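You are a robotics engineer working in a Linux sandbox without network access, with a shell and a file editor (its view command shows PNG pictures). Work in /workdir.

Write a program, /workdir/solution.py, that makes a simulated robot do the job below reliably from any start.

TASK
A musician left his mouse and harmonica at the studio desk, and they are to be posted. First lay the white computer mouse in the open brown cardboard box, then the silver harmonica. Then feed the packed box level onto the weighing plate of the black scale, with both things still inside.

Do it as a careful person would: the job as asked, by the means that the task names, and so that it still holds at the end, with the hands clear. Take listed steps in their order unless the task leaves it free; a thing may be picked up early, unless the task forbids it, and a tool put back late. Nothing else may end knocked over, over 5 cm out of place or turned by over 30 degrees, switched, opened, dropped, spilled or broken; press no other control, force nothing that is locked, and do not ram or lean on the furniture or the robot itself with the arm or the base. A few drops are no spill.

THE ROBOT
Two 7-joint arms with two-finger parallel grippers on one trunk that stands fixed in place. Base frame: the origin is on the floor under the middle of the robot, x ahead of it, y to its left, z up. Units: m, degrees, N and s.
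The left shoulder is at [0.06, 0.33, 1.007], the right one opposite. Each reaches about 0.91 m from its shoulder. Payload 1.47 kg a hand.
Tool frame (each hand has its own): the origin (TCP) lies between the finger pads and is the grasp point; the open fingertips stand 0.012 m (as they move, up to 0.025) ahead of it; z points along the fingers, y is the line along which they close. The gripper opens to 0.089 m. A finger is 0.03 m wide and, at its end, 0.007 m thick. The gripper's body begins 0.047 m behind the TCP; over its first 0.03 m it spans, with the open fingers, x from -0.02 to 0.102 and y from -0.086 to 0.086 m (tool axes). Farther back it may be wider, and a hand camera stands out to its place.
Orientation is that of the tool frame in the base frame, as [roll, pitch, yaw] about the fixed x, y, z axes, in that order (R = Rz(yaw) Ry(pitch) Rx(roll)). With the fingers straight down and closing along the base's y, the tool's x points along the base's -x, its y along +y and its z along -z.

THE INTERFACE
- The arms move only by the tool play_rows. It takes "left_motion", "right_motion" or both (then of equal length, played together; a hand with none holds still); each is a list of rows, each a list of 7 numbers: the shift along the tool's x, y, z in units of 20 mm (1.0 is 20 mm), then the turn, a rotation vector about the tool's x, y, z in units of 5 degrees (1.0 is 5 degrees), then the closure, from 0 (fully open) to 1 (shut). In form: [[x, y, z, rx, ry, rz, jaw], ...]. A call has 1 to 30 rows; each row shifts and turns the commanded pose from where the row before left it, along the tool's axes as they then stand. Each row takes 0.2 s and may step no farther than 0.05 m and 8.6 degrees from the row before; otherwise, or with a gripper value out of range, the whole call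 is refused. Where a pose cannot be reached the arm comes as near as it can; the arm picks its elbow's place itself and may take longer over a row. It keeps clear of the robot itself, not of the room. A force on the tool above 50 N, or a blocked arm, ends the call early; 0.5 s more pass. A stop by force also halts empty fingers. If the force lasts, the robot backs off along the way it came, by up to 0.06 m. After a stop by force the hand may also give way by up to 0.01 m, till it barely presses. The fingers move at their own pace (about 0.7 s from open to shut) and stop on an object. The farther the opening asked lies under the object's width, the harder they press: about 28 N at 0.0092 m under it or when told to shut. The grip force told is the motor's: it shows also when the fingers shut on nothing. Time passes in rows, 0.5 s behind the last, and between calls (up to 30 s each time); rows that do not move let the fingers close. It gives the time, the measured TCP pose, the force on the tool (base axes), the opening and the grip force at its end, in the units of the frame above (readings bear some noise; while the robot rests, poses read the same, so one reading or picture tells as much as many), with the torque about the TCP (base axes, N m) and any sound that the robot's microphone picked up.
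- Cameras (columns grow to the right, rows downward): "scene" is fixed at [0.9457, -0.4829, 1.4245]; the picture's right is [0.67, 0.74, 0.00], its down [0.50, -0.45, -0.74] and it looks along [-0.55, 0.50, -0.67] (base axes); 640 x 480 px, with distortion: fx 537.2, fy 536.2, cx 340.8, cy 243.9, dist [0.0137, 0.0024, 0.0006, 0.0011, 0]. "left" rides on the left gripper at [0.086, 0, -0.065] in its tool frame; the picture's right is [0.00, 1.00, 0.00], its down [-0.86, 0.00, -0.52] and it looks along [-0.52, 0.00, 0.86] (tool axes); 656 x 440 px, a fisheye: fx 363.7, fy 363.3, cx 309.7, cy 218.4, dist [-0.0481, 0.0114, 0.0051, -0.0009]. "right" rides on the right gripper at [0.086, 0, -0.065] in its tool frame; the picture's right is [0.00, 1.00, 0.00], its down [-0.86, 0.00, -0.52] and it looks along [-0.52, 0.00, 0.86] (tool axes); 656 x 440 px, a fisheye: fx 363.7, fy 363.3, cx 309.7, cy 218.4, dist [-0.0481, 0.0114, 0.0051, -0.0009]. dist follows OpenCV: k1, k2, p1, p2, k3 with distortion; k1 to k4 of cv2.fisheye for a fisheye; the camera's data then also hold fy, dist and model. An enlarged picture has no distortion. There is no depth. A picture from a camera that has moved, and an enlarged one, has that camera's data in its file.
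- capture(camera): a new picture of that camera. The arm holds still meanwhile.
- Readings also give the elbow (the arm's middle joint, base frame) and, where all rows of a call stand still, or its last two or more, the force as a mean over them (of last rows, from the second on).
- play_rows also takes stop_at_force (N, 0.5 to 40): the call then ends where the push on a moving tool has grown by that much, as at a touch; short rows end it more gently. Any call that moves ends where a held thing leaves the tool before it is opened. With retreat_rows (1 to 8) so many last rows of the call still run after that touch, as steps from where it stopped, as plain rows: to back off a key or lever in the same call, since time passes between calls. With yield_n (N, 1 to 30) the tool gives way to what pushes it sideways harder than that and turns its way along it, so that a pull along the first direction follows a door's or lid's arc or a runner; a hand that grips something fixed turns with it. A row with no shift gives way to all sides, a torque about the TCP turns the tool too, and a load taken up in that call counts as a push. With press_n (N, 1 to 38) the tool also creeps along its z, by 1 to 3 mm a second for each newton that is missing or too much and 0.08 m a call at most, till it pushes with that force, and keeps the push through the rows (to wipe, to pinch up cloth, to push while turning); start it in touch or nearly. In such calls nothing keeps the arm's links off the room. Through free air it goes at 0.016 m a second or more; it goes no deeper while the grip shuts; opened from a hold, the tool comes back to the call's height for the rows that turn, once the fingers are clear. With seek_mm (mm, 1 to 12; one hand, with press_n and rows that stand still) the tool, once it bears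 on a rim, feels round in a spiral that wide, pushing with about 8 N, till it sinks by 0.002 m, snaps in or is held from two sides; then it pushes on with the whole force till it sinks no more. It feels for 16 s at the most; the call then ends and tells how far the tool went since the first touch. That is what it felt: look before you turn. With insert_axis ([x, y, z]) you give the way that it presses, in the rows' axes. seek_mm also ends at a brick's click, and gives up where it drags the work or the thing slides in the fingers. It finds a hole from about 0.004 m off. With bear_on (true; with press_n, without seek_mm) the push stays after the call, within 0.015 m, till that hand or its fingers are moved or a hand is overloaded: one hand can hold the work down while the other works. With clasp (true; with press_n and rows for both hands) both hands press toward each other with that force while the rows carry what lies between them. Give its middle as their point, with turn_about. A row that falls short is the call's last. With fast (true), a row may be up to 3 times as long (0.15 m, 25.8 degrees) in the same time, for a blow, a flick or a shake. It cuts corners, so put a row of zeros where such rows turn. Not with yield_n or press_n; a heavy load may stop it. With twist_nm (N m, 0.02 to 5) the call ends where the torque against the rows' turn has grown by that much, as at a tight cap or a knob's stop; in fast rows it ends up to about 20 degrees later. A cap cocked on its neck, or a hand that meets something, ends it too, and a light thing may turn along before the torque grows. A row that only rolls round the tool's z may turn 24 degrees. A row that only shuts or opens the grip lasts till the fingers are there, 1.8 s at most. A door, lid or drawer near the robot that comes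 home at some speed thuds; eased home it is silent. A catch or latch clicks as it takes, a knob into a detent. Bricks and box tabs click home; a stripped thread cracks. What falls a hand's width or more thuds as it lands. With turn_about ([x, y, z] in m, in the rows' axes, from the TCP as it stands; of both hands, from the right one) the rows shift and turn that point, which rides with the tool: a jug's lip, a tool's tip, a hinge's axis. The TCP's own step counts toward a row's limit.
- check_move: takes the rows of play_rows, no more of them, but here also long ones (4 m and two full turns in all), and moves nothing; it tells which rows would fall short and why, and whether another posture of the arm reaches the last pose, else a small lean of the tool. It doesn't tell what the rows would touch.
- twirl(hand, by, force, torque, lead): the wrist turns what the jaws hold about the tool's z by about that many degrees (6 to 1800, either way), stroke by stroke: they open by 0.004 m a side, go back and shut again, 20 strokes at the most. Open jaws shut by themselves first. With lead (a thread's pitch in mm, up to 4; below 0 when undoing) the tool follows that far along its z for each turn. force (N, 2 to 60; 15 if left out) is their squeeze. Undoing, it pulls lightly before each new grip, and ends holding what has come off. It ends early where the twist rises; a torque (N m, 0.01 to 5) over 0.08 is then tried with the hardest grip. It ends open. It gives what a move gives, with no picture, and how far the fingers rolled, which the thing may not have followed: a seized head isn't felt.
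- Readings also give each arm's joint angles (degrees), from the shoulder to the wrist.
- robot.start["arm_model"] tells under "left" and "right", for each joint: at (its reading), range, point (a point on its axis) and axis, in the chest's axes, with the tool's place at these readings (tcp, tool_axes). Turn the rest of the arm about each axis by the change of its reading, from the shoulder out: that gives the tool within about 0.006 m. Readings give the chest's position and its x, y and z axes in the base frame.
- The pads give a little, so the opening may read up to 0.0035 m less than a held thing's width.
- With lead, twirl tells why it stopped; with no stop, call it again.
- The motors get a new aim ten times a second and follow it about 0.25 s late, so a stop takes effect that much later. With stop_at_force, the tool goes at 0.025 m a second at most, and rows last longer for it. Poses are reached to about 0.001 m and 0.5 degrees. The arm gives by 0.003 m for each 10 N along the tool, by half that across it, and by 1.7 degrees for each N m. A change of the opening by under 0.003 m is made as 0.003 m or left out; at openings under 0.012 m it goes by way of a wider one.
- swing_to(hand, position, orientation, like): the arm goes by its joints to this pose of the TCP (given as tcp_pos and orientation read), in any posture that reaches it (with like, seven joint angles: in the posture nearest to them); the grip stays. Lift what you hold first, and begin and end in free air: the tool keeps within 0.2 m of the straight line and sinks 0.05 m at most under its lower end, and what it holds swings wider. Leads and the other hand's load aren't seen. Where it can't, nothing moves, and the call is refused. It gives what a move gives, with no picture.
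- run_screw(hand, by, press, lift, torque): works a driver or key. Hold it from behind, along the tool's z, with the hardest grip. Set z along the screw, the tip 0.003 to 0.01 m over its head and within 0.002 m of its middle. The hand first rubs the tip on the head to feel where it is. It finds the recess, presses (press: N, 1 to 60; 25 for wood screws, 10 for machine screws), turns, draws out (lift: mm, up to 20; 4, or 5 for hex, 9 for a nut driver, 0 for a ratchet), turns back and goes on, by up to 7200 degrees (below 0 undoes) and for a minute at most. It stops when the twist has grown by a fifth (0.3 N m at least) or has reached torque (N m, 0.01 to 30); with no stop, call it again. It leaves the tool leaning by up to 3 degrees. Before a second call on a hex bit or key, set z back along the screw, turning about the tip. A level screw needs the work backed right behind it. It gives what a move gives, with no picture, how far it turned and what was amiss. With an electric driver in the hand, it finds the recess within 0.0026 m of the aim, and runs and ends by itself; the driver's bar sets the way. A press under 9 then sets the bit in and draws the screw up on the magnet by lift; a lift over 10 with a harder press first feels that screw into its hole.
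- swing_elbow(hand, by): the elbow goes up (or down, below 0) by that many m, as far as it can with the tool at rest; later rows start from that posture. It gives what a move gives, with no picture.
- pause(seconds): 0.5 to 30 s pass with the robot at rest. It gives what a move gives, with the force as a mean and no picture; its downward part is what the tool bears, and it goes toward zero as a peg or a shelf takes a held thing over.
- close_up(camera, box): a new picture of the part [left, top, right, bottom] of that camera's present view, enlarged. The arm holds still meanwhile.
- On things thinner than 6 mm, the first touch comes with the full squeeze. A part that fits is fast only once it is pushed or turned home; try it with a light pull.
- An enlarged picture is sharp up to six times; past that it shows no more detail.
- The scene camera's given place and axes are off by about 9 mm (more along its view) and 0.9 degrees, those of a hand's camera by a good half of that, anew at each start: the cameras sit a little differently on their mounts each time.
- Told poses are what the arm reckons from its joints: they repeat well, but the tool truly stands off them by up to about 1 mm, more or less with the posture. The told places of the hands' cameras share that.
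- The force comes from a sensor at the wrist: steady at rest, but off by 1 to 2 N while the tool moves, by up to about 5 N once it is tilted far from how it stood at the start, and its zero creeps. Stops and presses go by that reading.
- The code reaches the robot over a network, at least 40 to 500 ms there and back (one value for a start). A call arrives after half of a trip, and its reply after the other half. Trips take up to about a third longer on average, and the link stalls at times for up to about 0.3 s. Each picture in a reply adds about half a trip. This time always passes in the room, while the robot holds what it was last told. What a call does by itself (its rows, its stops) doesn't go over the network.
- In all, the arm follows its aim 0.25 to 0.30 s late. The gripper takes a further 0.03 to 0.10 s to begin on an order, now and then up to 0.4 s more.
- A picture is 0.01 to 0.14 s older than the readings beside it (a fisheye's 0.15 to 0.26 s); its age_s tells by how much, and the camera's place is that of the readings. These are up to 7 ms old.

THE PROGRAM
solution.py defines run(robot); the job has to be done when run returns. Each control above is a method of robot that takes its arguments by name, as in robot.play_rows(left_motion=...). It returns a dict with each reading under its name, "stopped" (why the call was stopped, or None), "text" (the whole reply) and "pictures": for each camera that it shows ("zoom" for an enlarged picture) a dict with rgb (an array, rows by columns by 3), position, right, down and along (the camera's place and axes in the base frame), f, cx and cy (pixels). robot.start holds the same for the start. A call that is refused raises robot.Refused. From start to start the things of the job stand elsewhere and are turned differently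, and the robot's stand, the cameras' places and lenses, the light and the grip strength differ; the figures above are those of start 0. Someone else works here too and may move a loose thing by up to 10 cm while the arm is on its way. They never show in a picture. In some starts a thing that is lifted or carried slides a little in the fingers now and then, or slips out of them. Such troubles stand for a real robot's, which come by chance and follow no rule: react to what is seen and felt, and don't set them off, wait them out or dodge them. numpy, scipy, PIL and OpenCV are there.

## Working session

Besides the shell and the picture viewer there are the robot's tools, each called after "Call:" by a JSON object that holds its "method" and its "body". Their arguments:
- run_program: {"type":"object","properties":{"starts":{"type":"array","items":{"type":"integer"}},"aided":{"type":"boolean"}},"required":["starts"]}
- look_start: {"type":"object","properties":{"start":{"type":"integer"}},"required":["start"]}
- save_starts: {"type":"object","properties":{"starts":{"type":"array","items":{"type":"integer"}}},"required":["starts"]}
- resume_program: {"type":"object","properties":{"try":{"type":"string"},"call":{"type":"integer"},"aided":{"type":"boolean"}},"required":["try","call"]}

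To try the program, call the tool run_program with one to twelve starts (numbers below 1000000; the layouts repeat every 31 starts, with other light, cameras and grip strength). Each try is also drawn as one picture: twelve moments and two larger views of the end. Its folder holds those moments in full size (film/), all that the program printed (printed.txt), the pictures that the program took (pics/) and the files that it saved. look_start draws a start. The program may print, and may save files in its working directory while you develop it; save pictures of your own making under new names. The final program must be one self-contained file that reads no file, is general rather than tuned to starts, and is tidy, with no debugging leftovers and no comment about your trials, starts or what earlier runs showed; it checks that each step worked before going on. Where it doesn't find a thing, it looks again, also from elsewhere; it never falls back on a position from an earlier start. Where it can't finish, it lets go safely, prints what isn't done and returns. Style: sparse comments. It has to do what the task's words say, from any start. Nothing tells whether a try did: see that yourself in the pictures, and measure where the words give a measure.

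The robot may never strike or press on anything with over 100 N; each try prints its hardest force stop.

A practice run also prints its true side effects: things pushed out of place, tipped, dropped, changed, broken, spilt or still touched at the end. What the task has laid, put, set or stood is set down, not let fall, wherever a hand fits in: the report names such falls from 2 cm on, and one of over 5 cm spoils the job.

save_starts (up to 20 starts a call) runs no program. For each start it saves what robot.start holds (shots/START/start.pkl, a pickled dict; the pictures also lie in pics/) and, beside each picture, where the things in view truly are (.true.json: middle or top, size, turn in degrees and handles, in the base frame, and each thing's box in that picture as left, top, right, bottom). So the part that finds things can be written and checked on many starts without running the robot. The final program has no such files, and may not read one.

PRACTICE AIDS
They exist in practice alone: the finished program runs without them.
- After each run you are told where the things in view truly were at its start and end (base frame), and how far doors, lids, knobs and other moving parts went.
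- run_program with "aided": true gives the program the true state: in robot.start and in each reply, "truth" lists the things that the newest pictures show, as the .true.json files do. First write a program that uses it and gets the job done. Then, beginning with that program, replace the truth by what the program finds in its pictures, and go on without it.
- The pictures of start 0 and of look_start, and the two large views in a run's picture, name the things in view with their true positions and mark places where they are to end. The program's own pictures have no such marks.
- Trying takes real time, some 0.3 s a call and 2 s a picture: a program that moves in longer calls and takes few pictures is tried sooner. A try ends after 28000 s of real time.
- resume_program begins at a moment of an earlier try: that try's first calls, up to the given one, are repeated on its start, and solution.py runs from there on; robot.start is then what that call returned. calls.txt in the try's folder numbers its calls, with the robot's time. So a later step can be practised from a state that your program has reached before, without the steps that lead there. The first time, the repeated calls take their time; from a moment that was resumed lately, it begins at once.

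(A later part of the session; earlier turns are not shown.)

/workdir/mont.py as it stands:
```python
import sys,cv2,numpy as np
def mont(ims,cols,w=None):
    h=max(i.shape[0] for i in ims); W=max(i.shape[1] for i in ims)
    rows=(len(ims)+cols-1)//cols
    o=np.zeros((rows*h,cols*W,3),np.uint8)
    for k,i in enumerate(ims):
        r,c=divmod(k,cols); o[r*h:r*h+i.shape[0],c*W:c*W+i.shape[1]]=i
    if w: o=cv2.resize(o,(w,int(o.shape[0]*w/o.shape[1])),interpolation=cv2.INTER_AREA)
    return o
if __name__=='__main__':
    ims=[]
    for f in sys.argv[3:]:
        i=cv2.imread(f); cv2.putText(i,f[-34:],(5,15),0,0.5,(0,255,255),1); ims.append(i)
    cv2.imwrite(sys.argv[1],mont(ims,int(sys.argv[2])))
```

View /workdir/v/a.png

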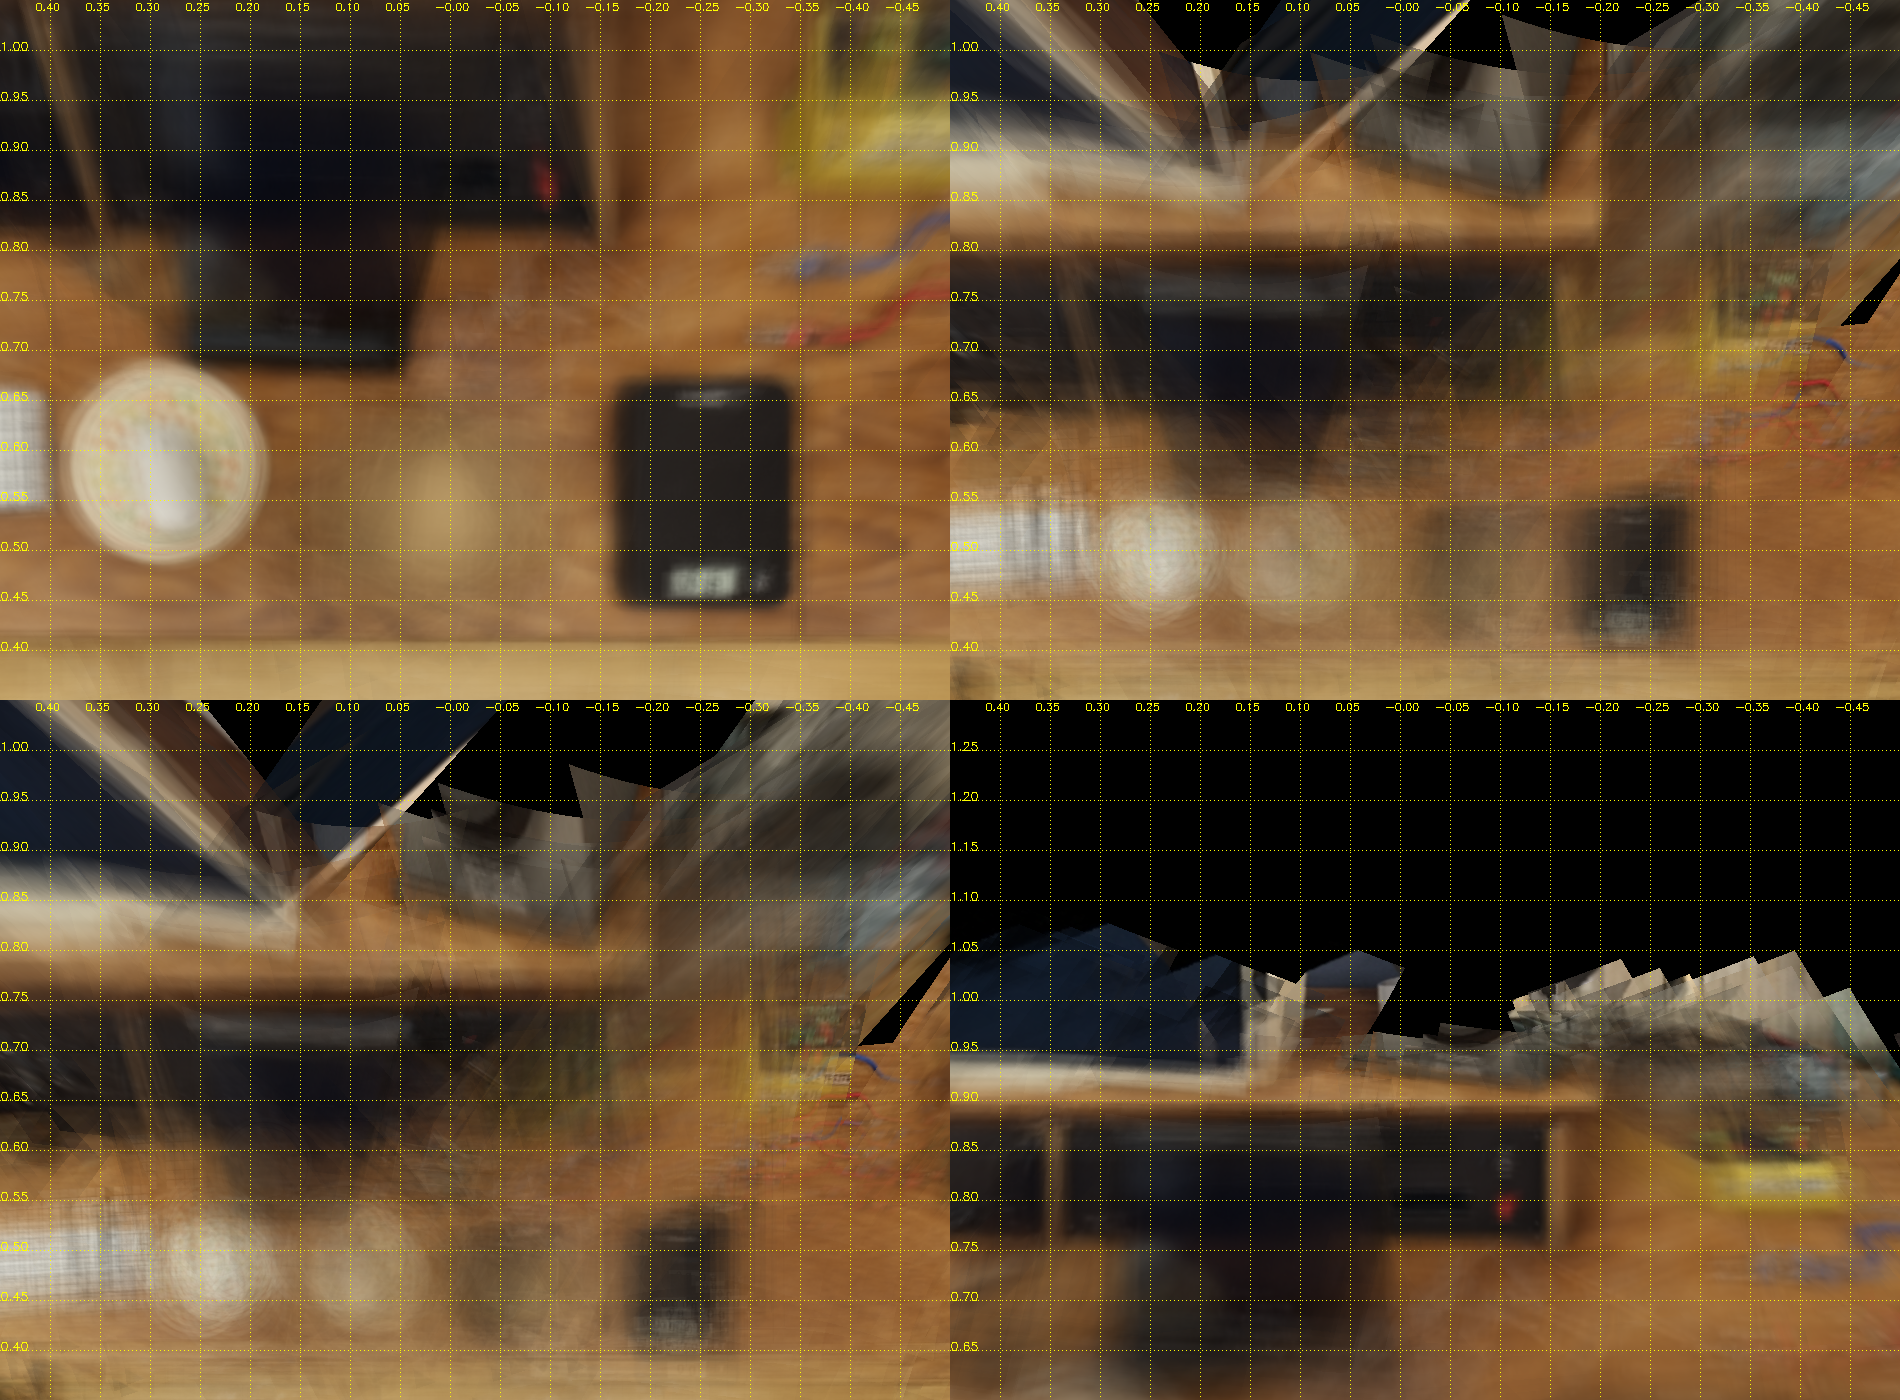

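```bash
cd /workdir; cat > solution.py <<'E'
import numpy as np, pickle
from scipy.spatial.transform import Rotation as Rot
SH={'left':np.array([.06,.33,1.007]),'right':np.array([.06,-.33,1.007])}
DOWN=np.diag([1.,-1,-1])
def frame(p):
    return Rot.from_rotvec([p[4],p[5],0],degrees=True).as_matrix()@Rot.from_euler('z',p[3],degrees=True).as_matrix()@DOWN
class B:
    def __init__(s,r): s.r=r;s.s=r.start;s.jaw={'left':0,'right':0};s.T={};s.note(r.start)
    def note(s,a):
        if 'left_tcp_pos' in a: s.s=a
        for t in (a.get('truth') or {}).get('things',[]) if isinstance(a.get('truth'),dict) else (a.get('truth') or []):
            s.T[t['name']+('_top' if 'top' in t else '')]=t
        return a
    def pose(s,h):
        R=Rot.from_euler('xyz',s.s[h+'_orientation'],degrees=True).as_matrix();p=np.array(s.s[h+'_tcp_pos'])
        z=-R[:,2];ax=np.cross([0,0,1],z);n=np.linalg.norm(ax)
        lean=ax/(n+1e-12)*np.degrees(np.arctan2(n,z[2]))
        x=Rot.from_rotvec(-lean,degrees=True).apply(R[:,0]);yaw=np.degrees(np.arctan2(x[1],x[0]))
        d=p-SH[h];g=np.degrees(np.arctan2(d[1],d[0]))+s.s[h+'_joint angles'][6]*(1 if h=='left' else -1)
        yaw+=360*round((g-yaw)/360)
        return np.r_[p,yaw,lean[:2]]
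    def move(s,h,t,step=.04,turn=8,**k):
        a=s.pose(h);t=np.array(t,float)
        n=max(1,int(np.ceil(max(np.linalg.norm(t[:3]-a[:3])/step,np.linalg.norm(t[3:]-a[3:])/turn))))
        P=[a+(t-a)*i/n for i in range(n+1)];rows=[]
        for u,v in zip(P,P[1:]):
            R=frame(u);rows.append([*(R.T@(v[:3]-u[:3])/.02),*(Rot.from_matrix(R.T@frame(v)).as_rotvec(degrees=True)/5),s.jaw[h]])
        for i in range(0,n,30):
            o=s.note(s.r.play_rows(**{h+'_motion':[[float(x) for x in r] for r in rows[i:i+30]]},**k))
            if o['stopped']:break
        s.rep(h,o,t);return o
    def rep(s,h,o,t=None):
        print('%.1f'%o['time_s'],h,np.round(s.pose(h),4).tolist(),'err',None if t is None else np.round(s.pose(h)-t,4).tolist(),'F',o[h+'_ft_force'],o[h+'_ft_torque'],'w',o[h+'_gripper_width'],o[h+'_finger_force'],o[h+'_joint angles'],o['stopped'],list(o['pictures']))
    def grip(s,h,w):
        s.jaw[h]=float(np.clip(1-w/.089,0,1))
        o=s.note(s.r.play_rows(**{h+'_motion':[[0,0,0,0,0,0,s.jaw[h]]]}));s.rep(h,o);return o
    def cap(s,c): return s.note(s.r.capture(camera=c))
def run(robot):
    print(robot.start['truth'])
    b=B(robot);T=b.T
    m=T['computer mouse'];x=T['mailing box'];h=T['harmonica']
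    mc=m['centre'];my=m['yaw']+90-180
    o=b.move('left',[mc[0],mc[1],.9,my,0,0]);print(o['text']);print(b.cap('left')['text'])
    b.move('left',[mc[0],mc[1],.83,my,0,0]);b.cap('left')
    b.move('left',[mc[0],mc[1],.787,my,0,0],stop_at_force=5);b.cap('left')
    b.grip('left',.048);b.cap('left')
    b.move('left',[mc[0],mc[1],.84,my,0,0],step=.015);b.cap('left')
    b.rep('left',b.note(robot.pause(seconds=1)))
    a=np.radians(x['yaw']);u=np.array([np.cos(a),np.sin(a)]);c=np.array(x['centre'][:2])
    if u[1]<0:u=-u
    by=np.degrees(np.arctan2(u[1],u[0]))-90-180
    p=c+.037*u
    b.move('left',[*p,.84,by,0,0],step=.02);b.cap('left');b.cap('scene')
    print(b.move('left',[*p,.78,by,0,0],step=.01,stop_at_force=3)['text'])
    b.grip('left',.072);b.cap('left')
    b.move('left',[*p,.9,by,0,0]);b.cap('left')
    b.move('left',[.4,.4,1.05,-170,0,0])
    hc=h['centre']
    b.move('right',[.6,-.1,1.0,180,0,0]);b.cap('right')
    b.grip('right',0)
    b.move('right',[hc[0],hc[1],.85,180,0,-25]);b.cap('right');b.cap('scene')
    o=b.move('right',[hc[0],hc[1],.795,180,0,-25],step=.004,stop_at_force=3);b.cap('right');b.cap('scene')
    q=b.pose('right');q[1]-=.08;q[0]-=.01
    b.move('right',q,step=.005);b.cap('right');print(T['harmonica'])
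    q[2]=.9;b.move('right',q);b.grip('right',.05);b.cap('right');print(T['harmonica'])
    h=T['harmonica'];hc=h['centre'];hy=h['yaw']%180
    b.move('right',[hc[0],hc[1],.9,hy,0,0]);b.cap('right')
    b.move('right',[hc[0],hc[1],.83,hy,0,0]);b.cap('right')
    b.move('right',[hc[0],hc[1],.786,hy,0,0],stop_at_force=5);b.cap('right')
    b.grip('right',.012);b.cap('right')
    b.move('right',[hc[0],hc[1],.84,hy,0,0],step=.015);b.cap('right')
    b.rep('right',b.note(robot.pause(seconds=1)))
    p=c-.048*u;by=by%360
    b.move('right',[*p,.84,by,0,0],step=.02);b.cap('right')
    b.move('right',[*p,.78,by,0,0],step=.01,stop_at_force=3)
    b.grip('right',.037);b.cap('right')
    b.move('right',[*p,.9,by,0,0]);b.cap('right');b.grip('right',.026)
    v=np.array([u[1],-u[0]]);p=c-.0725*v-.005*u;by-=90
    b.move('right',[*p,.87,by,0,0]);b.cap('right')
    b.move('right',[*p,.794,by,0,0],stop_at_force=5);b.cap('right')
    b.grip('right',0);b.cap('right')
    b.move('right',[*p,.83,by,0,0],step=.01);b.cap('right');b.cap('scene');print(T['mailing box'])
    b.rep('right',b.note(robot.pause(seconds=1)))
    g=np.array(T['kitchen scale pan_top']['top'][:2])-[.0725,.005]
    b.move('right',[*g,.83,90,0,0],step=.015);b.cap('right');b.cap('scene');print(T['mailing box'])
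    b.move('right',[*g,.805,90,0,0],step=.003,stop_at_force=4);b.cap('right')
    b.grip('right',.026)
    b.move('right',[*g,.95,90,0,0]);b.cap('right');b.cap('scene')
    b.move('right',[.45,-.25,1.0,170,0,0]);b.cap('right')
E
```

```text
(no output)
```

Call:
{"method": "run_program", "body": {"starts": [0], "aided": true}}

```text
start 0: the program ran to its end; ended at 86 s after 74 calls; force stops 0; side effects: none; picture: runs/003_start0/film.png
truly, at the start (base frame, m): computer mouse middle [0.565, 0.275, 0.776], turned -78.0 degrees; mailing box top [0.561, 0.084, 0.763], turned -85.0 degrees; harmonica middle [0.72, -0.043, 0.769], turned 88.0 degrees; mailing box middle [0.561, 0.084, 0.78], turned -85.0 degrees; kitchen scale pan top [0.568, -0.25, 0.778], turned -90.0 degrees; round mouse pad middle [0.587, 0.285, 0.761], turned -90.0 degrees; small video monitor middle [0.717, 0.152, 0.838], turned -92.0 degrees; kitchen scale tare button middle [0.464, -0.305, 0.779], slid to -0.0 (shut 0.0, open 0.002); kitchen scale middle [0.55, -0.25, 0.769], turned -90.0 degrees; modeller power button middle [0.814, 0.392, 0.799], slid to -0.0 (shut 0.0, open 0.003); modeller level knob middle [0.809, 0.431, 0.789], turned to 135.0 degrees (shut 0.0, open 270.0)
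truly, at the end (base frame, m): computer mouse middle [0.553, 0.016, 0.785], turned -82.0 degrees; mailing box top [0.564, -0.029, 0.773], turned -84.0 degrees; harmonica middle [0.635, -0.079, 0.769], turned 92.0 degrees; mailing box middle [0.562, -0.029, 0.791], turned -84.0 degrees; kitchen scale pan top [0.568, -0.25, 0.778], turned -90.0 degrees; kitchen scale tare button middle [0.464, -0.305, 0.779], slid to -0.0 (shut 0.0, open 0.002); kitchen scale middle [0.55, -0.25, 0.769], turned -90.0 degrees; first red patch lead plug middle [0.71, -0.323, 0.766], turned -1.0 degrees; round mouse pad middle [0.587, 0.285, 0.761], turned -90.0 degrees; computer keyboard middle [0.588, 0.612, 0.765], turned -87.0 degrees; first blue patch lead plug middle [0.78, -0.333, 0.766], turned -1.0 degrees; computer power button middle [0.814, -0.106, 0.844], slid to -0.0 (shut 0.0, open 0.003); red patch lead middle [0.73, -0.49, 0.764]; computer record button middle [0.814, -0.106, 0.797], slid to -0.0 (shut 0.0, open 0.003)
truly, parts that move: kitchen scale tare button slides from 0 (shut) to 2 (open) mm: -0 at the start, -0 to -0 on the way, -0 at the end; modeller power button slides from 0 (shut) to 3 (open) mm: -0 at the start, -0 to -0 on the way, -0 at the end; modeller level knob turns from 0 (shut) to 270 (open) degrees: 135 at the start, 135 to 135 on the way, 135 at the end; modeller treble knob turns from 0 (shut) to 270 (open) degrees: 135 at the start, 135 to 135 on the way, 135 at the end; modeller bass knob turns from 0 (shut) to 270 (open) degrees: 135 at the start, 135 to 135 on the way, 135 at the end; modeller drive knob turns from 0 (shut) to 270 (open) degrees: 135 at the start, 135 to 135 on the way, 135 at the end; modeller store button slides from 0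 (shut) to 3 (open) mm: -0 at the start, -0 to -0 on the way, -0 at the end; modeller preset dial turns from 0 (shut) to 160 (open) degrees: 0 at the start, 0 to 0 on the way, 0 at the end
-0.2002, 0.1164, -0.1909] F [-0.1, 0.0, 0.4] [-0.01, -0.02, 0.0] w 0.0256 0.0 [61.7, 29.9, -22.3, 95.3, 13.0, 57.2, -59.8] None []
67.4 right [0.4887, 0.0724, 0.7939, 94.9997, -0.2167, 0.1818] err [-0.0005, -0.0003, -0.0001, -0.0003, -0.2167, 0.1818] F [0.1, 0.0, 0.4] [0.0, 0.01, 0.0] w 0.0256 0.1 [59.6, 36.4, -19.3, 97.9, 15.1, 48.5, -61.3] None []
68.6 right [0.4886, 0.0725, 0.7939, 95.0998, -0.2081, 0.0818] err None F [0.1, 0.4, 0.4] [0.01, -0.05, 0.06] w 0.0028 25.0 [59.6, 36.4, -19.3, 98.0, 15.0, 48.4, -61.3] None []
70.3 right [0.4894, 0.0726, 0.8298, 95.0002, 0.1905, 0.1171] err [0.0002, -0.0001, -0.0002, 0.0002, 0.1905, 0.1171] F [-0.1, 0.1, -1.2] [-0.07, 0.1, 0.0] w 0.0028 25.3 [61.1, 33.1, -21.4, 97.2, 14.8, 52.5, -61.2] None []
{'name': 'mailing box', 'centre': [0.562, 0.084, 0.815], 'size': [0.19, 0.15, 0.04], 'yaw': -85.0, 'tilt': 1, 'foot_top_z': [0.794, 0.836]}
72.2 right [0.4894, 0.0727, 0.8295, 95.0002, 0.1905, 0.1171] err None F [0.0, 0.1, -1.3] [-0.07, 0.1, 0.01] w 0.0028 24.9 [61.1, 33.2, -21.4, 97.2, 14.8, 52.5, -61.3] None []
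75.0 right [0.4928, -0.0961, 0.8312, 92.5, 0.0044, -0.0999] err [-0.0027, 0.1589, 0.0012, 2.5, 0.0044, -0.0999] F [0.3, -0.4, 0.7] [0.02, 0.03, 0.0] w 0.0 22.4 [55.9, 16.9, -28.3, 122.1, 11.5, 43.5, -72.3] stopped in row 12 (right hand): the held thing left the tool; the commanded pose is now the measured one []
{'name': 'mailing box', 'centre': [0.563, -0.028, 0.791], 'size': [0.19, 0.15, 0.04], 'yaw': -85.0, 'tilt': 8, 'foot_top_z': [0.76, 0.821]}
79.9 right [0.493, -0.1469, 0.8222, 91.6, -0.1, -0.0028] err [-0.0025, 0.1081, 0.0172, 1.6, -0.1, -0.0028] F [-0.3, -0.5, 0.0] [0.0, -0.02, 0.0] w 0.0 22.6 [52.1, 14.4, -29.5, 127.2, 10.7, 40.7, -76.4] stopped in row 20 (right hand): the force on the tool changed by as much as was asked; the commanded pose now lies on the row's line, as far along as the tool got []
81.4 right [0.493, -0.1468, 0.8226, 91.6, -0.1, -0.0028] err None F [-0.2, -0.1, 0.2] [0.01, -0.02, 0.0] w 0.026 0.0 [52.1, 14.3, -29.5, 127.3, 10.6, 40.7, -76.3] None []
83.0 right [0.495, -0.2555, 0.9501, 90.1003, -0.1996, -0.2003] err [-0.0005, -0.0005, 0.0001, 0.1003, -0.1996, -0.2003] F [-0.5, -0.5, 0.4] [0.06, -0.06, 0.0] w 0.026 0.0 [46.2, -5.4, -35.5, 124.7, -3.8, 59.6, -77.4] None []
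86.1 right [0.4506, -0.25, 1.0002, 169.7991, 0.5275, 0.1083] err [0.0006, 0.0, 0.0002, -0.2009, 0.5275, 0.1083] F [0.3, 0.1, 0.4] [-0.01, 0.03, 0.0] w 0.026 0.1 [55.6, -19.6, -39.3, 126.5, -12.5, 69.3, -147.5] None []
```

```bash
cd /workdir; ls runs/003_start0 runs/003_start0/pics | head -30; cut -c1-330 runs/003_start0/printed.txt | tail -n +2
```

```text
runs/003_start0:
calls.txt
film
film.png
pics
printed.txt
solution.py

runs/003_start0/pics:
000_left.json
000_left.png
000_right.json
000_right.png
000_scene.json
000_scene.png
002_left.json
002_left.png
004_left.json
004_left.png
007_left.json
007_left.png
009_left.json
009_left.png
011_left.json
011_left.png
015_left.json
015_left.png
016_scene.json
016_scene.png
019_left.json
1.5 left [0.5649, 0.2745, 0.8994, -168.0998, -0.1391, 0.1751] err [-0.0001, -0.0005, -0.0006, -0.0998, -0.1391, 0.1751] F [0.0, -0.4, 0.0] [0.04, 0.01, 0.0] w 0.0888 0.1 [119.5, -37.7, -101.4, 111.8, -40.8, 66.1, -133.5] None []
time_s: 1.5
left_tcp_pos: [0.5649, 0.2745, 0.8994]
left_orientation: [-179.9, -0.2, -168.1]
left_ft_force: [0.0, -0.4, 0.0]
left_ft_torque: [0.04, 0.01, 0.0]
left_gripper_width: 0.0888
left_finger_force: 0.1
left_joint angles: [119.5, -37.7, -101.4, 111.8, -40.8, 66.1, -133.5]
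left_elbow: [0.1971, 0.4679, 1.2322]
right_tcp_pos: [0.3792, -0.0977, 1.0789]
right_orientation: [180.0, 0.0, 180.0]
right_ft_force: [0.2, -0.2, 0.2]
right_ft_torque: [0.03, 0.04, -0.01]
right_gripper_width: 0.0888
right_finger_force: 0.2
right_joint angles: [46.2, -16.5, -8.6, 115.3, -2.5, 80.9, -141.7]
right_elbow: [0.043, -0.359, 1.303]
left joints allow a turn about the tool's z of: [50.0, -330.0]
chest position: [0.0001, 0.0001, 1.007]
chest axes: [[1.0, -0.0001, 0.0], [0.0001, 1.0, 0.0001], [0.0, -0.0001, 1.0]]
taken
2.8 left [0.5651, 0.2759, 0.8303, -167.8999, 0.1187, -0.0768] err [0.0001, 0.0009, 0.0003, 0.1001, 0.1187, -0.0768] F [0.2, 0.4, -0.1] [-0.04, 0.02, 0.0] w 0.0888 0.2 [124.1, -42.7, -109.5, 115.3, -48.5, 58.7, -129.2] None []
5.4 left [0.565, 0.2745, 0.7867, -167.9995, 0.258, -0.2519] err [0.0, -0.0005, -0.0003, 0.0005, 0.258, -0.2519] F [0.2, 0.0, 0.2] [0.0, 0.03, 0.0] w 0.0888 0.1 [128.1, -45.6, -115.6, 116.0, -53.0, 54.2, -126.7] None []
6.8 left [0.565, 0.2747, 0.787, -167.9997, 0.1602, -0.2727] err None F [0.5, 0.0, 0.3] [0.01, 0.01, 0.01] w 0.058 24.2 [128.0, -45.6, -115.5, 116.1, -53.0, 54.2, -126.7] None []
8.5 left [0.5649, 0.2753, 0.8403, -167.9, -0.0978, -0.021] err [-0.0001, 0.0003, 0.0003, 0.1, -0.0978, -0.021] F [-0.2, 0.1, -0.9] [0.0, -0.03, -0.01] w 0.058 24.5 [123.3, -42.1, -108.2, 114.9, -47.3, 59.8, -129.9] None []
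10.3 left [0.565, 0.2754, 0.8399, -167.9, -0.0978, -0.021] err None F [-0.2, 0.0, -1.0] [0.0, -0.03, -0.01] w 0.058 24.4 [123.4, -42.1, -108.2, 114.9, -47.4, 59.8, -129.8] None []
12.6 left [0.5584, 0.1204, 0.8405, -174.9, -0.0178, 0.1992] err [0.0006, -0.0005, 0.0005, 0.1, -0.0178, 0.1992] F [-0.1, 0.4, -0.5] [-0.06, -0.02, 0.0] w 0.058 24.5 [146.6, -45.6, -112.0, 106.7, -47.9, 62.9, -121.3] None []
16.0 left [0.5574, 0.1213, 0.7874, -174.9, -0.0178, 0.1992] err [-0.0004, 0.0004, 0.0074, 0.1, -0.0178, 0.1992] F [0.1, -0.2, 0.3] [0.04, -0.02, 0.0] w 0.058 24.3 [149.1, -50.3, -116.8, 108.0, -53.7, 58.3, -118.4] stopped in row 7 (left hand): the force on the tool changed by as much as was asked; the commanded pose now lies on 
time_s: 16.0
left_tcp_pos: [0.5574, 0.1213, 0.7874]
left_orientation: [-180.0, -0.2, -174.9]
left_ft_force: [0.1, -0.2, 0.3]
left_ft_torque: [0.04, -0.02, 0.0]
left_gripper_width: 0.058
left_finger_force: 24.3
left_joint angles: [149.1, -50.3, -116.8, 108.0, -53.7, 58.3, -118.4]
left_elbow: [0.29, 0.4129, 1.1759]
right_tcp_pos: [0.3793, -0.0976, 1.079]
right_orientation: [180.0, 0.0, 180.0]
right_ft_force: [0.1, -0.3, 0.1]
right_ft_torque: [0.05, 0.02, 0.0]
right_gripper_width: 0.0888
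right_finger_force: 0.1
right_joint angles: [46.2, -16.4, -8.6, 115.3, -2.5, 81.0, -141.7]
right_elbow: [0.043, -0.359, 1.303]
left joints allow a turn about the tool's z of: [60.0, -310.0]
chest position: [0.0001, 0.0002, 1.007]
chest axes: [[1.0, 0.0, 0.0], [0.0, 1.0, 0.0], [0.0, 0.0, 1.0]]
stopped in row 7 (left hand): the force on the tool changed by as much as was asked; the commanded pose now lies on the row's line, as far along as the tool got
17.1 left [0.5574, 0.1213, 0.7874, -175.4, -0.016, 0.1994] err None F [-0.1, 0.1, 0.2] [-0.01, -0.03, 0.0] w 0.072 0.1 [149.1, -50.4, -116.7, 108.0, -53.8, 58.3, -118.8] None []
18.5 left [0.5573, 0.1215, 0.8998, -174.8, 0.0363, -0.3984] err [-0.0005, 0.0006, -0.0002, 0.2, 0.0363, -0.3984] F [0.0, 0.2, -0.3] [-0.01, -0.01, -0.01] w 0.072 0.1 [143.1, -41.7, -105.5, 104.4, -43.7, 68.8, -123.3] None []
21.2 left [0.3999, 0.4, 1.0504, -169.9002, -0.1794, -0.1335] err [-0.0001, 0.0, 0.0004, 0.0998, -0.1794, -0.1335] F [0.1, -0.2, 0.2] [0.03, 0.01, 0.0] w 0.072 0.0 [68.2, -55.5, -50.6, 124.6, -39.8, 96.1, -141.5] None []
23.2 right [0.5998, -0.1001, 0.9985, 180.0001, -0.1, 0.1] err [-0.0002, -0.0001, -0.0015, 0.0001, -0.1, 0.1] F [-0.1, -0.2, -0.5] [0.02, -0.02, 0.0] w 0.0888 0.0 [34.8, 23.1, -15.0, 82.2, 6.0, 75.6, -160.6] None []
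24.9 right [0.6003, -0.0995, 0.9996, 180.0, 0.0, -0.0] err None F [0.0, 0.0, -0.2] [0.0, -0.01, 0.0] w 0.0 23.0 [34.8, 23.0, -15.0, 82.2, 6.0, 75.6, -160.6] None []
26.7 right [0.7195, -0.0429, 0.85, 180.222, 0.1898, -24.7995] err [-0.0005, 0.0001, 0.0, 0.222, 0.1898, 0.2005] F [-0.2, -0.4, -0.2] [0.06, -0.05, 0.02] w 0.0 23.0 [39.1, 43.2, -17.6, 85.1, 1.0, 30.9, -152.6] None []
30.5 right [0.7208, -0.0437, 0.7952, 179.7222, -0.0277, -25.0002] err [0.0008, -0.0007, 0.0002, -0.2778, -0.0277, -0.0002] F [-0.3, -0.2, 0.1] [0.03, -0.05, 0.02] w 0.0 23.3 [39.4, 49.0, -18.1, 85.2, 3.3, 25.2, -152.5] None []
35.0 right [0.7113, -0.123, 0.7941, 179.7442, 0.0761, -24.9006] err [0.0005, 0.0007, -0.0011, 0.022, 0.1037, 0.0995] F [-0.1, -0.1, -0.1] [0.01, -0.03, 0.0] w 0.0 22.3 [32.3, 41.9, -15.2, 98.0, 2.3, 18.0, -158.9] None []
{'name': 'harmonica', 'centre': [0.628, -0.076, 0.769], 'size': [0.088, 0.025, 0.018], 'yaw': 81.0, 'tilt': 0, 'foot_top_z': [0.76, 0.778]}
36.5 right [0.7098, -0.1232, 0.9, 179.8327, -0.3541, -25.2992] err [-0.001, 0.0005, 0.0, 0.1105, -0.3265, -0.299] F [-0.5, 0.1, -0.4] [0.0, -0.1, 0.0] w 0.0 21.9 [35.0, 31.1, -18.4, 96.6, 0.5, 29.9, -159.2] None []
37.8 right [0.7106, -0.1236, 0.9012, 179.8324, -0.3544, -25.3992] err None F [0.0, -0.2, -0.2] [0.04, -0.01, 0.02] w 0.0496 0.1 [34.9, 31.1, -18.4, 96.5, 0.5, 29.9, -159.2] None []
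{'name': 'harmonica', 'centre': [0.628, -0.076, 0.769], 'size': [0.088, 0.025, 0.018], 'yaw': 81.0, 'tilt': 0, 'foot_top_z': [0.76, 0.778]}
41.2 right [0.628, -0.0759, 0.9001, 81.1997, -0.167, 0.2282] err [0.0, 0.0001, 0.0001, 0.1997, -0.167, 0.2282] F [-0.1, -0.2, -0.1] [0.03, -0.03, 0.0] w 0.0496 0.0 [47.2, 37.2, -31.9, 81.5, 20.2, 67.3, -68.6] None []
42.5 right [0.6285, -0.0753, 0.8297, 80.8, 0.2961, -0.048] err [0.0005, 0.0007, -0.0003, -0.2, 0.2961, -0.048] F [-0.3, -0.1, 0.3] [0.01, -0.05, -0.01] w 0.0496 0.1 [45.9, 41.4, -28.9, 86.3, 22.4, 58.0, -69.7] None []
45.1 right [0.6277, -0.0769, 0.7856, 80.8, 0.1974, -0.032] err [-0.0003, -0.0009, -0.0004, -0.2, 0.1974, -0.032] F [-0.2, 0.2, 0.2] [-0.03, -0.03, 0.01] w 0.0496 0.1 [45.8, 45.2, -28.3, 87.8, 25.1, 53.2, -71.4] None []
46.3 right [0.6278, -0.0768, 0.7859, 80.8, 0.1974, -0.032] err None F [0.0, 0.3, 0.4] [-0.02, -0.02, -0.01] w 0.0248 28.1 [45.8, 45.2, -28.3, 87.8, 25.1, 53.2, -71.4] None []
48.3 right [0.6278, -0.0755, 0.8402, 81.2999, -0.0837, 0.114] err [-0.0002, 0.0005, 0.0002, 0.2999, -0.0837, 0.114] F [-0.1, -0.1, 0.0] [0.01, -0.02, 0.01] w 0.0116 0.1 [46.2, 40.7, -29.4, 85.6, 21.8, 59.6, -69.8] stopped in row 4 (right hand): the held thing left the tool; the commanded pose is now the measured one []
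50.1 right [0.6278, -0.0755, 0.8402, 81.3998, -0.069, 0.2127] err None F [-0.1, 0.0, 0.0] [0.0, -0.03, 0.0] w 0.0116 0.1 [46.2, 40.7, -29.4, 85.6, 21.8, 59.6, -69.8] None []
53.4 right [0.5653, 0.0362, 0.8398, 185.2, -0.0, -0.0] err [0.0001, 0.0, -0.0002, 0.2, -0.0, -0.0] F [0.1, 0.0, 0.3] [0.0, 0.01, 0.0] w 0.0116 0.1 [41.2, 37.3, -6.9, 86.0, 4.9, 57.0, -152.1] None []
56.6 right [0.5652, 0.0366, 0.788, 185.0, -0.0, -0.0] err [0.0, 0.0004, 0.008, 0.0, -0.0, -0.0] F [0.1, 0.1, 0.9] [-0.01, -0.01, 0.0] w 0.0116 0.0 [41.8, 41.9, -7.5, 87.5, 6.4, 51.0, -152.8] stopped in row 6 (right hand): the force on the tool changed by as much as was asked; the commanded pose now lies on the row's line, as far
57.7 right [0.5651, 0.0366, 0.7879, 185.0, -0.0, -0.0] err None F [0.1, 0.3, 0.2] [-0.04, 0.0, 0.01] w 0.0368 0.1 [41.8, 41.9, -7.5, 87.5, 6.4, 51.0, -152.8] None []
59.1 right [0.5645, 0.0357, 0.8996, 185.0, -0.0, -0.0] err [-0.0007, -0.0005, -0.0004, 0.0, -0.0, -0.0] F [0.1, 0.2, 0.1] [-0.04, 0.01, 0.0] w 0.0368 0.1 [40.9, 33.4, -6.7, 82.1, 4.0, 64.7, -151.4] None []
60.4 right [0.5652, 0.0359, 0.9009, 185.0, -0.0, -0.0] err None F [0.2, 0.1, 0.3] [-0.01, 0.03, 0.0] w 0.0256 0.1 [40.9, 33.5, -6.7, 81.8, 4.0, 64.9, -151.4] None []
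63.6 right [0.4896, 0.0732, 0.8692, 94.7998, 0.1164, -0.1909] err [0.0004, 0.0005, -0.0008, -0.2002, 0.1164, -0.1909] F [-0.1, 0.0, 0.4] [-0.01, -0.02, 0.0] w 0.0256 0.0 [61.7, 29.9, -22.3, 95.3, 13.0, 57.2, -59.8] None []
67.4 right [0.4887, 0.0724, 0.7939, 94.9997, -0.2167, 0.1818] err [-0.0005, -0.0003, -0.0001, -0.0003, -0.2167, 0.1818] F [0.1, 0.0, 0.4] [0.0, 0.01, 0.0] w 0.0256 0.1 [59.6, 36.4, -19.3, 97.9, 15.1, 48.5, -61.3] None []
68.6 right [0.4886, 0.0725, 0.7939, 95.0998, -0.2081, 0.0818] err None F [0.1, 0.4, 0.4] [0.01, -0.05, 0.06] w 0.0028 25.0 [59.6, 36.4, -19.3, 98.0, 15.0, 48.4, -61.3] None []
70.3 right [0.4894, 0.0726, 0.8298, 95.0002, 0.1905, 0.1171] err [0.0002, -0.0001, -0.0002, 0.0002, 0.1905, 0.1171] F [-0.1, 0.1, -1.2] [-0.07, 0.1, 0.0] w 0.0028 25.3 [61.1, 33.1, -21.4, 97.2, 14.8, 52.5, -61.2] None []
{'name': 'mailing box', 'centre': [0.562, 0.084, 0.815], 'size': [0.19, 0.15, 0.04], 'yaw': -85.0, 'tilt': 1, 'foot_top_z': [0.794, 0.836]}
72.2 right [0.4894, 0.0727, 0.8295, 95.0002, 0.1905, 0.1171] err None F [0.0, 0.1, -1.3] [-0.07, 0.1, 0.01] w 0.0028 24.9 [61.1, 33.2, -21.4, 97.2, 14.8, 52.5, -61.3] None []
75.0 right [0.4928, -0.0961, 0.8312, 92.5, 0.0044, -0.0999] err [-0.0027, 0.1589, 0.0012, 2.5, 0.0044, -0.0999] F [0.3, -0.4, 0.7] [0.02, 0.03, 0.0] w 0.0 22.4 [55.9, 16.9, -28.3, 122.1, 11.5, 43.5, -72.3] stopped in row 12 (right hand): the held thing left the tool; the commanded pose is now the measured one []
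{'name': 'mailing box', 'centre': [0.563, -0.028, 0.791], 'size': [0.19, 0.15, 0.04], 'yaw': -85.0, 'tilt': 8, 'foot_top_z': [0.76, 0.821]}
79.9 right [0.493, -0.1469, 0.8222, 91.6, -0.1, -0.0028] err [-0.0025, 0.1081, 0.0172, 1.6, -0.1, -0.0028] F [-0.3, -0.5, 0.0] [0.0, -0.02, 0.0] w 0.0 22.6 [52.1, 14.4, -29.5, 127.2, 10.7, 40.7, -76.4] stopped in row 20 (right hand): the force on the tool changed by as much as was asked; the commanded pose now lies on the row's 
81.4 right [0.493, -0.1468, 0.8226, 91.6, -0.1, -0.0028] err None F [-0.2, -0.1, 0.2] [0.01, -0.02, 0.0] w 0.026 0.0 [52.1, 14.3, -29.5, 127.3, 10.6, 40.7, -76.3] None []
83.0 right [0.495, -0.2555, 0.9501, 90.1003, -0.1996, -0.2003] err [-0.0005, -0.0005, 0.0001, 0.1003, -0.1996, -0.2003] F [-0.5, -0.5, 0.4] [0.06, -0.06, 0.0] w 0.026 0.0 [46.2, -5.4, -35.5, 124.7, -3.8, 59.6, -77.4] None []
86.1 right [0.4506, -0.25, 1.0002, 169.7991, 0.5275, 0.1083] err [0.0006, 0.0, 0.0002, -0.2009, 0.5275, 0.1083] F [0.3, 0.1, 0.4] [-0.01, 0.03, 0.0] w 0.026 0.1 [55.6, -19.6, -39.3, 126.5, -12.5, 69.3, -147.5] None []
```

View /workdir/runs/003_start0/film.png

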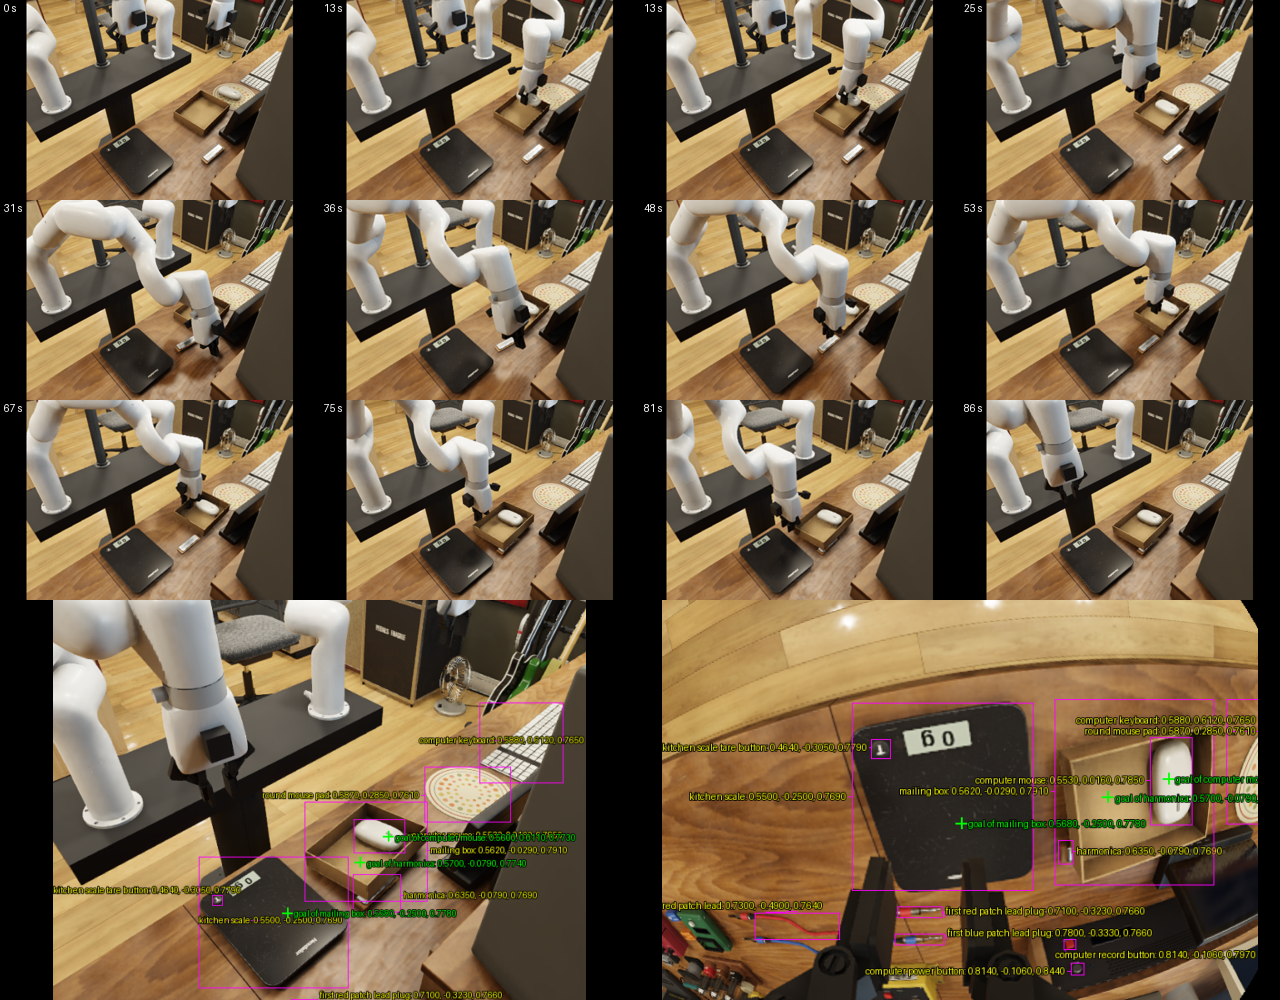

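```bash
cd /workdir; head -c 300 runs/003_start0/printed.txt; echo; ls runs/003_start0/pics/*.png | xargs -n1 basename | tr '\n' ' '; sed -n '1,4p;36,46p' runs/003_start0/calls.txt | cut -c1-200; cd runs/003_start0/pics; python3 ../../../mont.py ../../../v/a.png 3 002_left.png 004_left.png 011_left.png 021_left.png 024_right.png 027_right.png 038_right.png 040_right.png 046_right.png
```

```text
[{'name': 'computer mouse', 'centre': [0.565, 0.275, 0.776], 'size': [0.059, 0.103, 0.026], 'yaw': -78.0, 'tilt': 0, 'foot_top_z': [0.763, 0.789]}, {'name': 'mailing box', 'top': [0.561, 0.084, 0.763], 'size': [0.18, 0.14], 'yaw': -85.0}, {'name': 'harmonica', 'centre': [0.72, -0.043, 0.769], 'size'
000_left.png 000_right.png 000_scene.png 002_left.png 004_left.png 007_left.png 009_left.png 011_left.png 015_left.png 016_scene.png 019_left.png 022_left.png 025_right.png 029_right.png 030_scene.png 032_right.png 033_scene.png 035_right.png 039_right.png 041_right.png 044_right.png 046_right.png 048_right.png 051_right.png 055_right.png 058_right.png 061_right.png 064_right.png 067_right.png 069_right.png 071_right.png 072_scene.png 075_right.png 076_scene.png 078_right.png 082_right.png 083_scene.png 085_right.png 1 1.5 s play_rows
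2 1.6 s capture
3 2.8 s play_rows
4 2.9 s capture
36 41.3 s capture
37 42.5 s play_rows
38 42.6 s capture
39 45.1 s play_rows
40 45.2 s capture
41 46.3 s play_rows
42 46.5 s capture
43 48.3 s play_rows
44 48.4 s capture
45 50.1 s pause
46 53.4 s play_rows[ WARN:0@0.043] global loadsave.cpp:275 findDecoder imread_('021_left.png'): can't open/read file: check file path/integrity
[ WARN:0@0.043] global loadsave.cpp:275 findDecoder imread_('024_right.png'): can't open/read file: check file path/integrity
[ WARN:0@0.043] global loadsave.cpp:275 findDecoder imread_('027_right.png'): can't open/read file: check file path/integrity
[ WARN:0@0.043] global loadsave.cpp:275 findDecoder imread_('038_right.png'): can't open/read file: check file path/integrity
[ WARN:0@0.043] global loadsave.cpp:275 findDecoder imread_('040_right.png'): can't open/read file: check file path/integrity
Traceback (most recent call last):
  File "/workdir/runs/003_start0/pics/../../../mont.py", line 14, in <module>
    cv2.imwrite(sys.argv[1],mont(ims,int(sys.argv[2])))
                            ~~~~^^^^^^^^^^^^^^^^^^^^^^
  File "/workdir/runs/003_start0/pics/../../../mont.py", line 3, in mont
    h=max(i.shape[0] for i in ims); W=max(i.shape[1] for i in ims)
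  File "/workdir/runs/003_start0/pics/../../../mont.py", line 3, in <genexpr>
    h=max(i.shape[0] for i in ims); W=max(i.shape[1] for i in ims)
          ^^^^^^^
AttributeError: 'NoneType' object has no attribute 'shape'
```

```bash
cd /workdir/runs/003_start0/pics; python3 ../../../mont.py ../../../v/a.png 3 002_left.png 004_left.png 011_left.png 022_left.png 025_right.png 039_right.png 041_right.png 046_right.png 048_right.png 067_right.png 071_right.png 075_right.png
```

```text
(no output)
```

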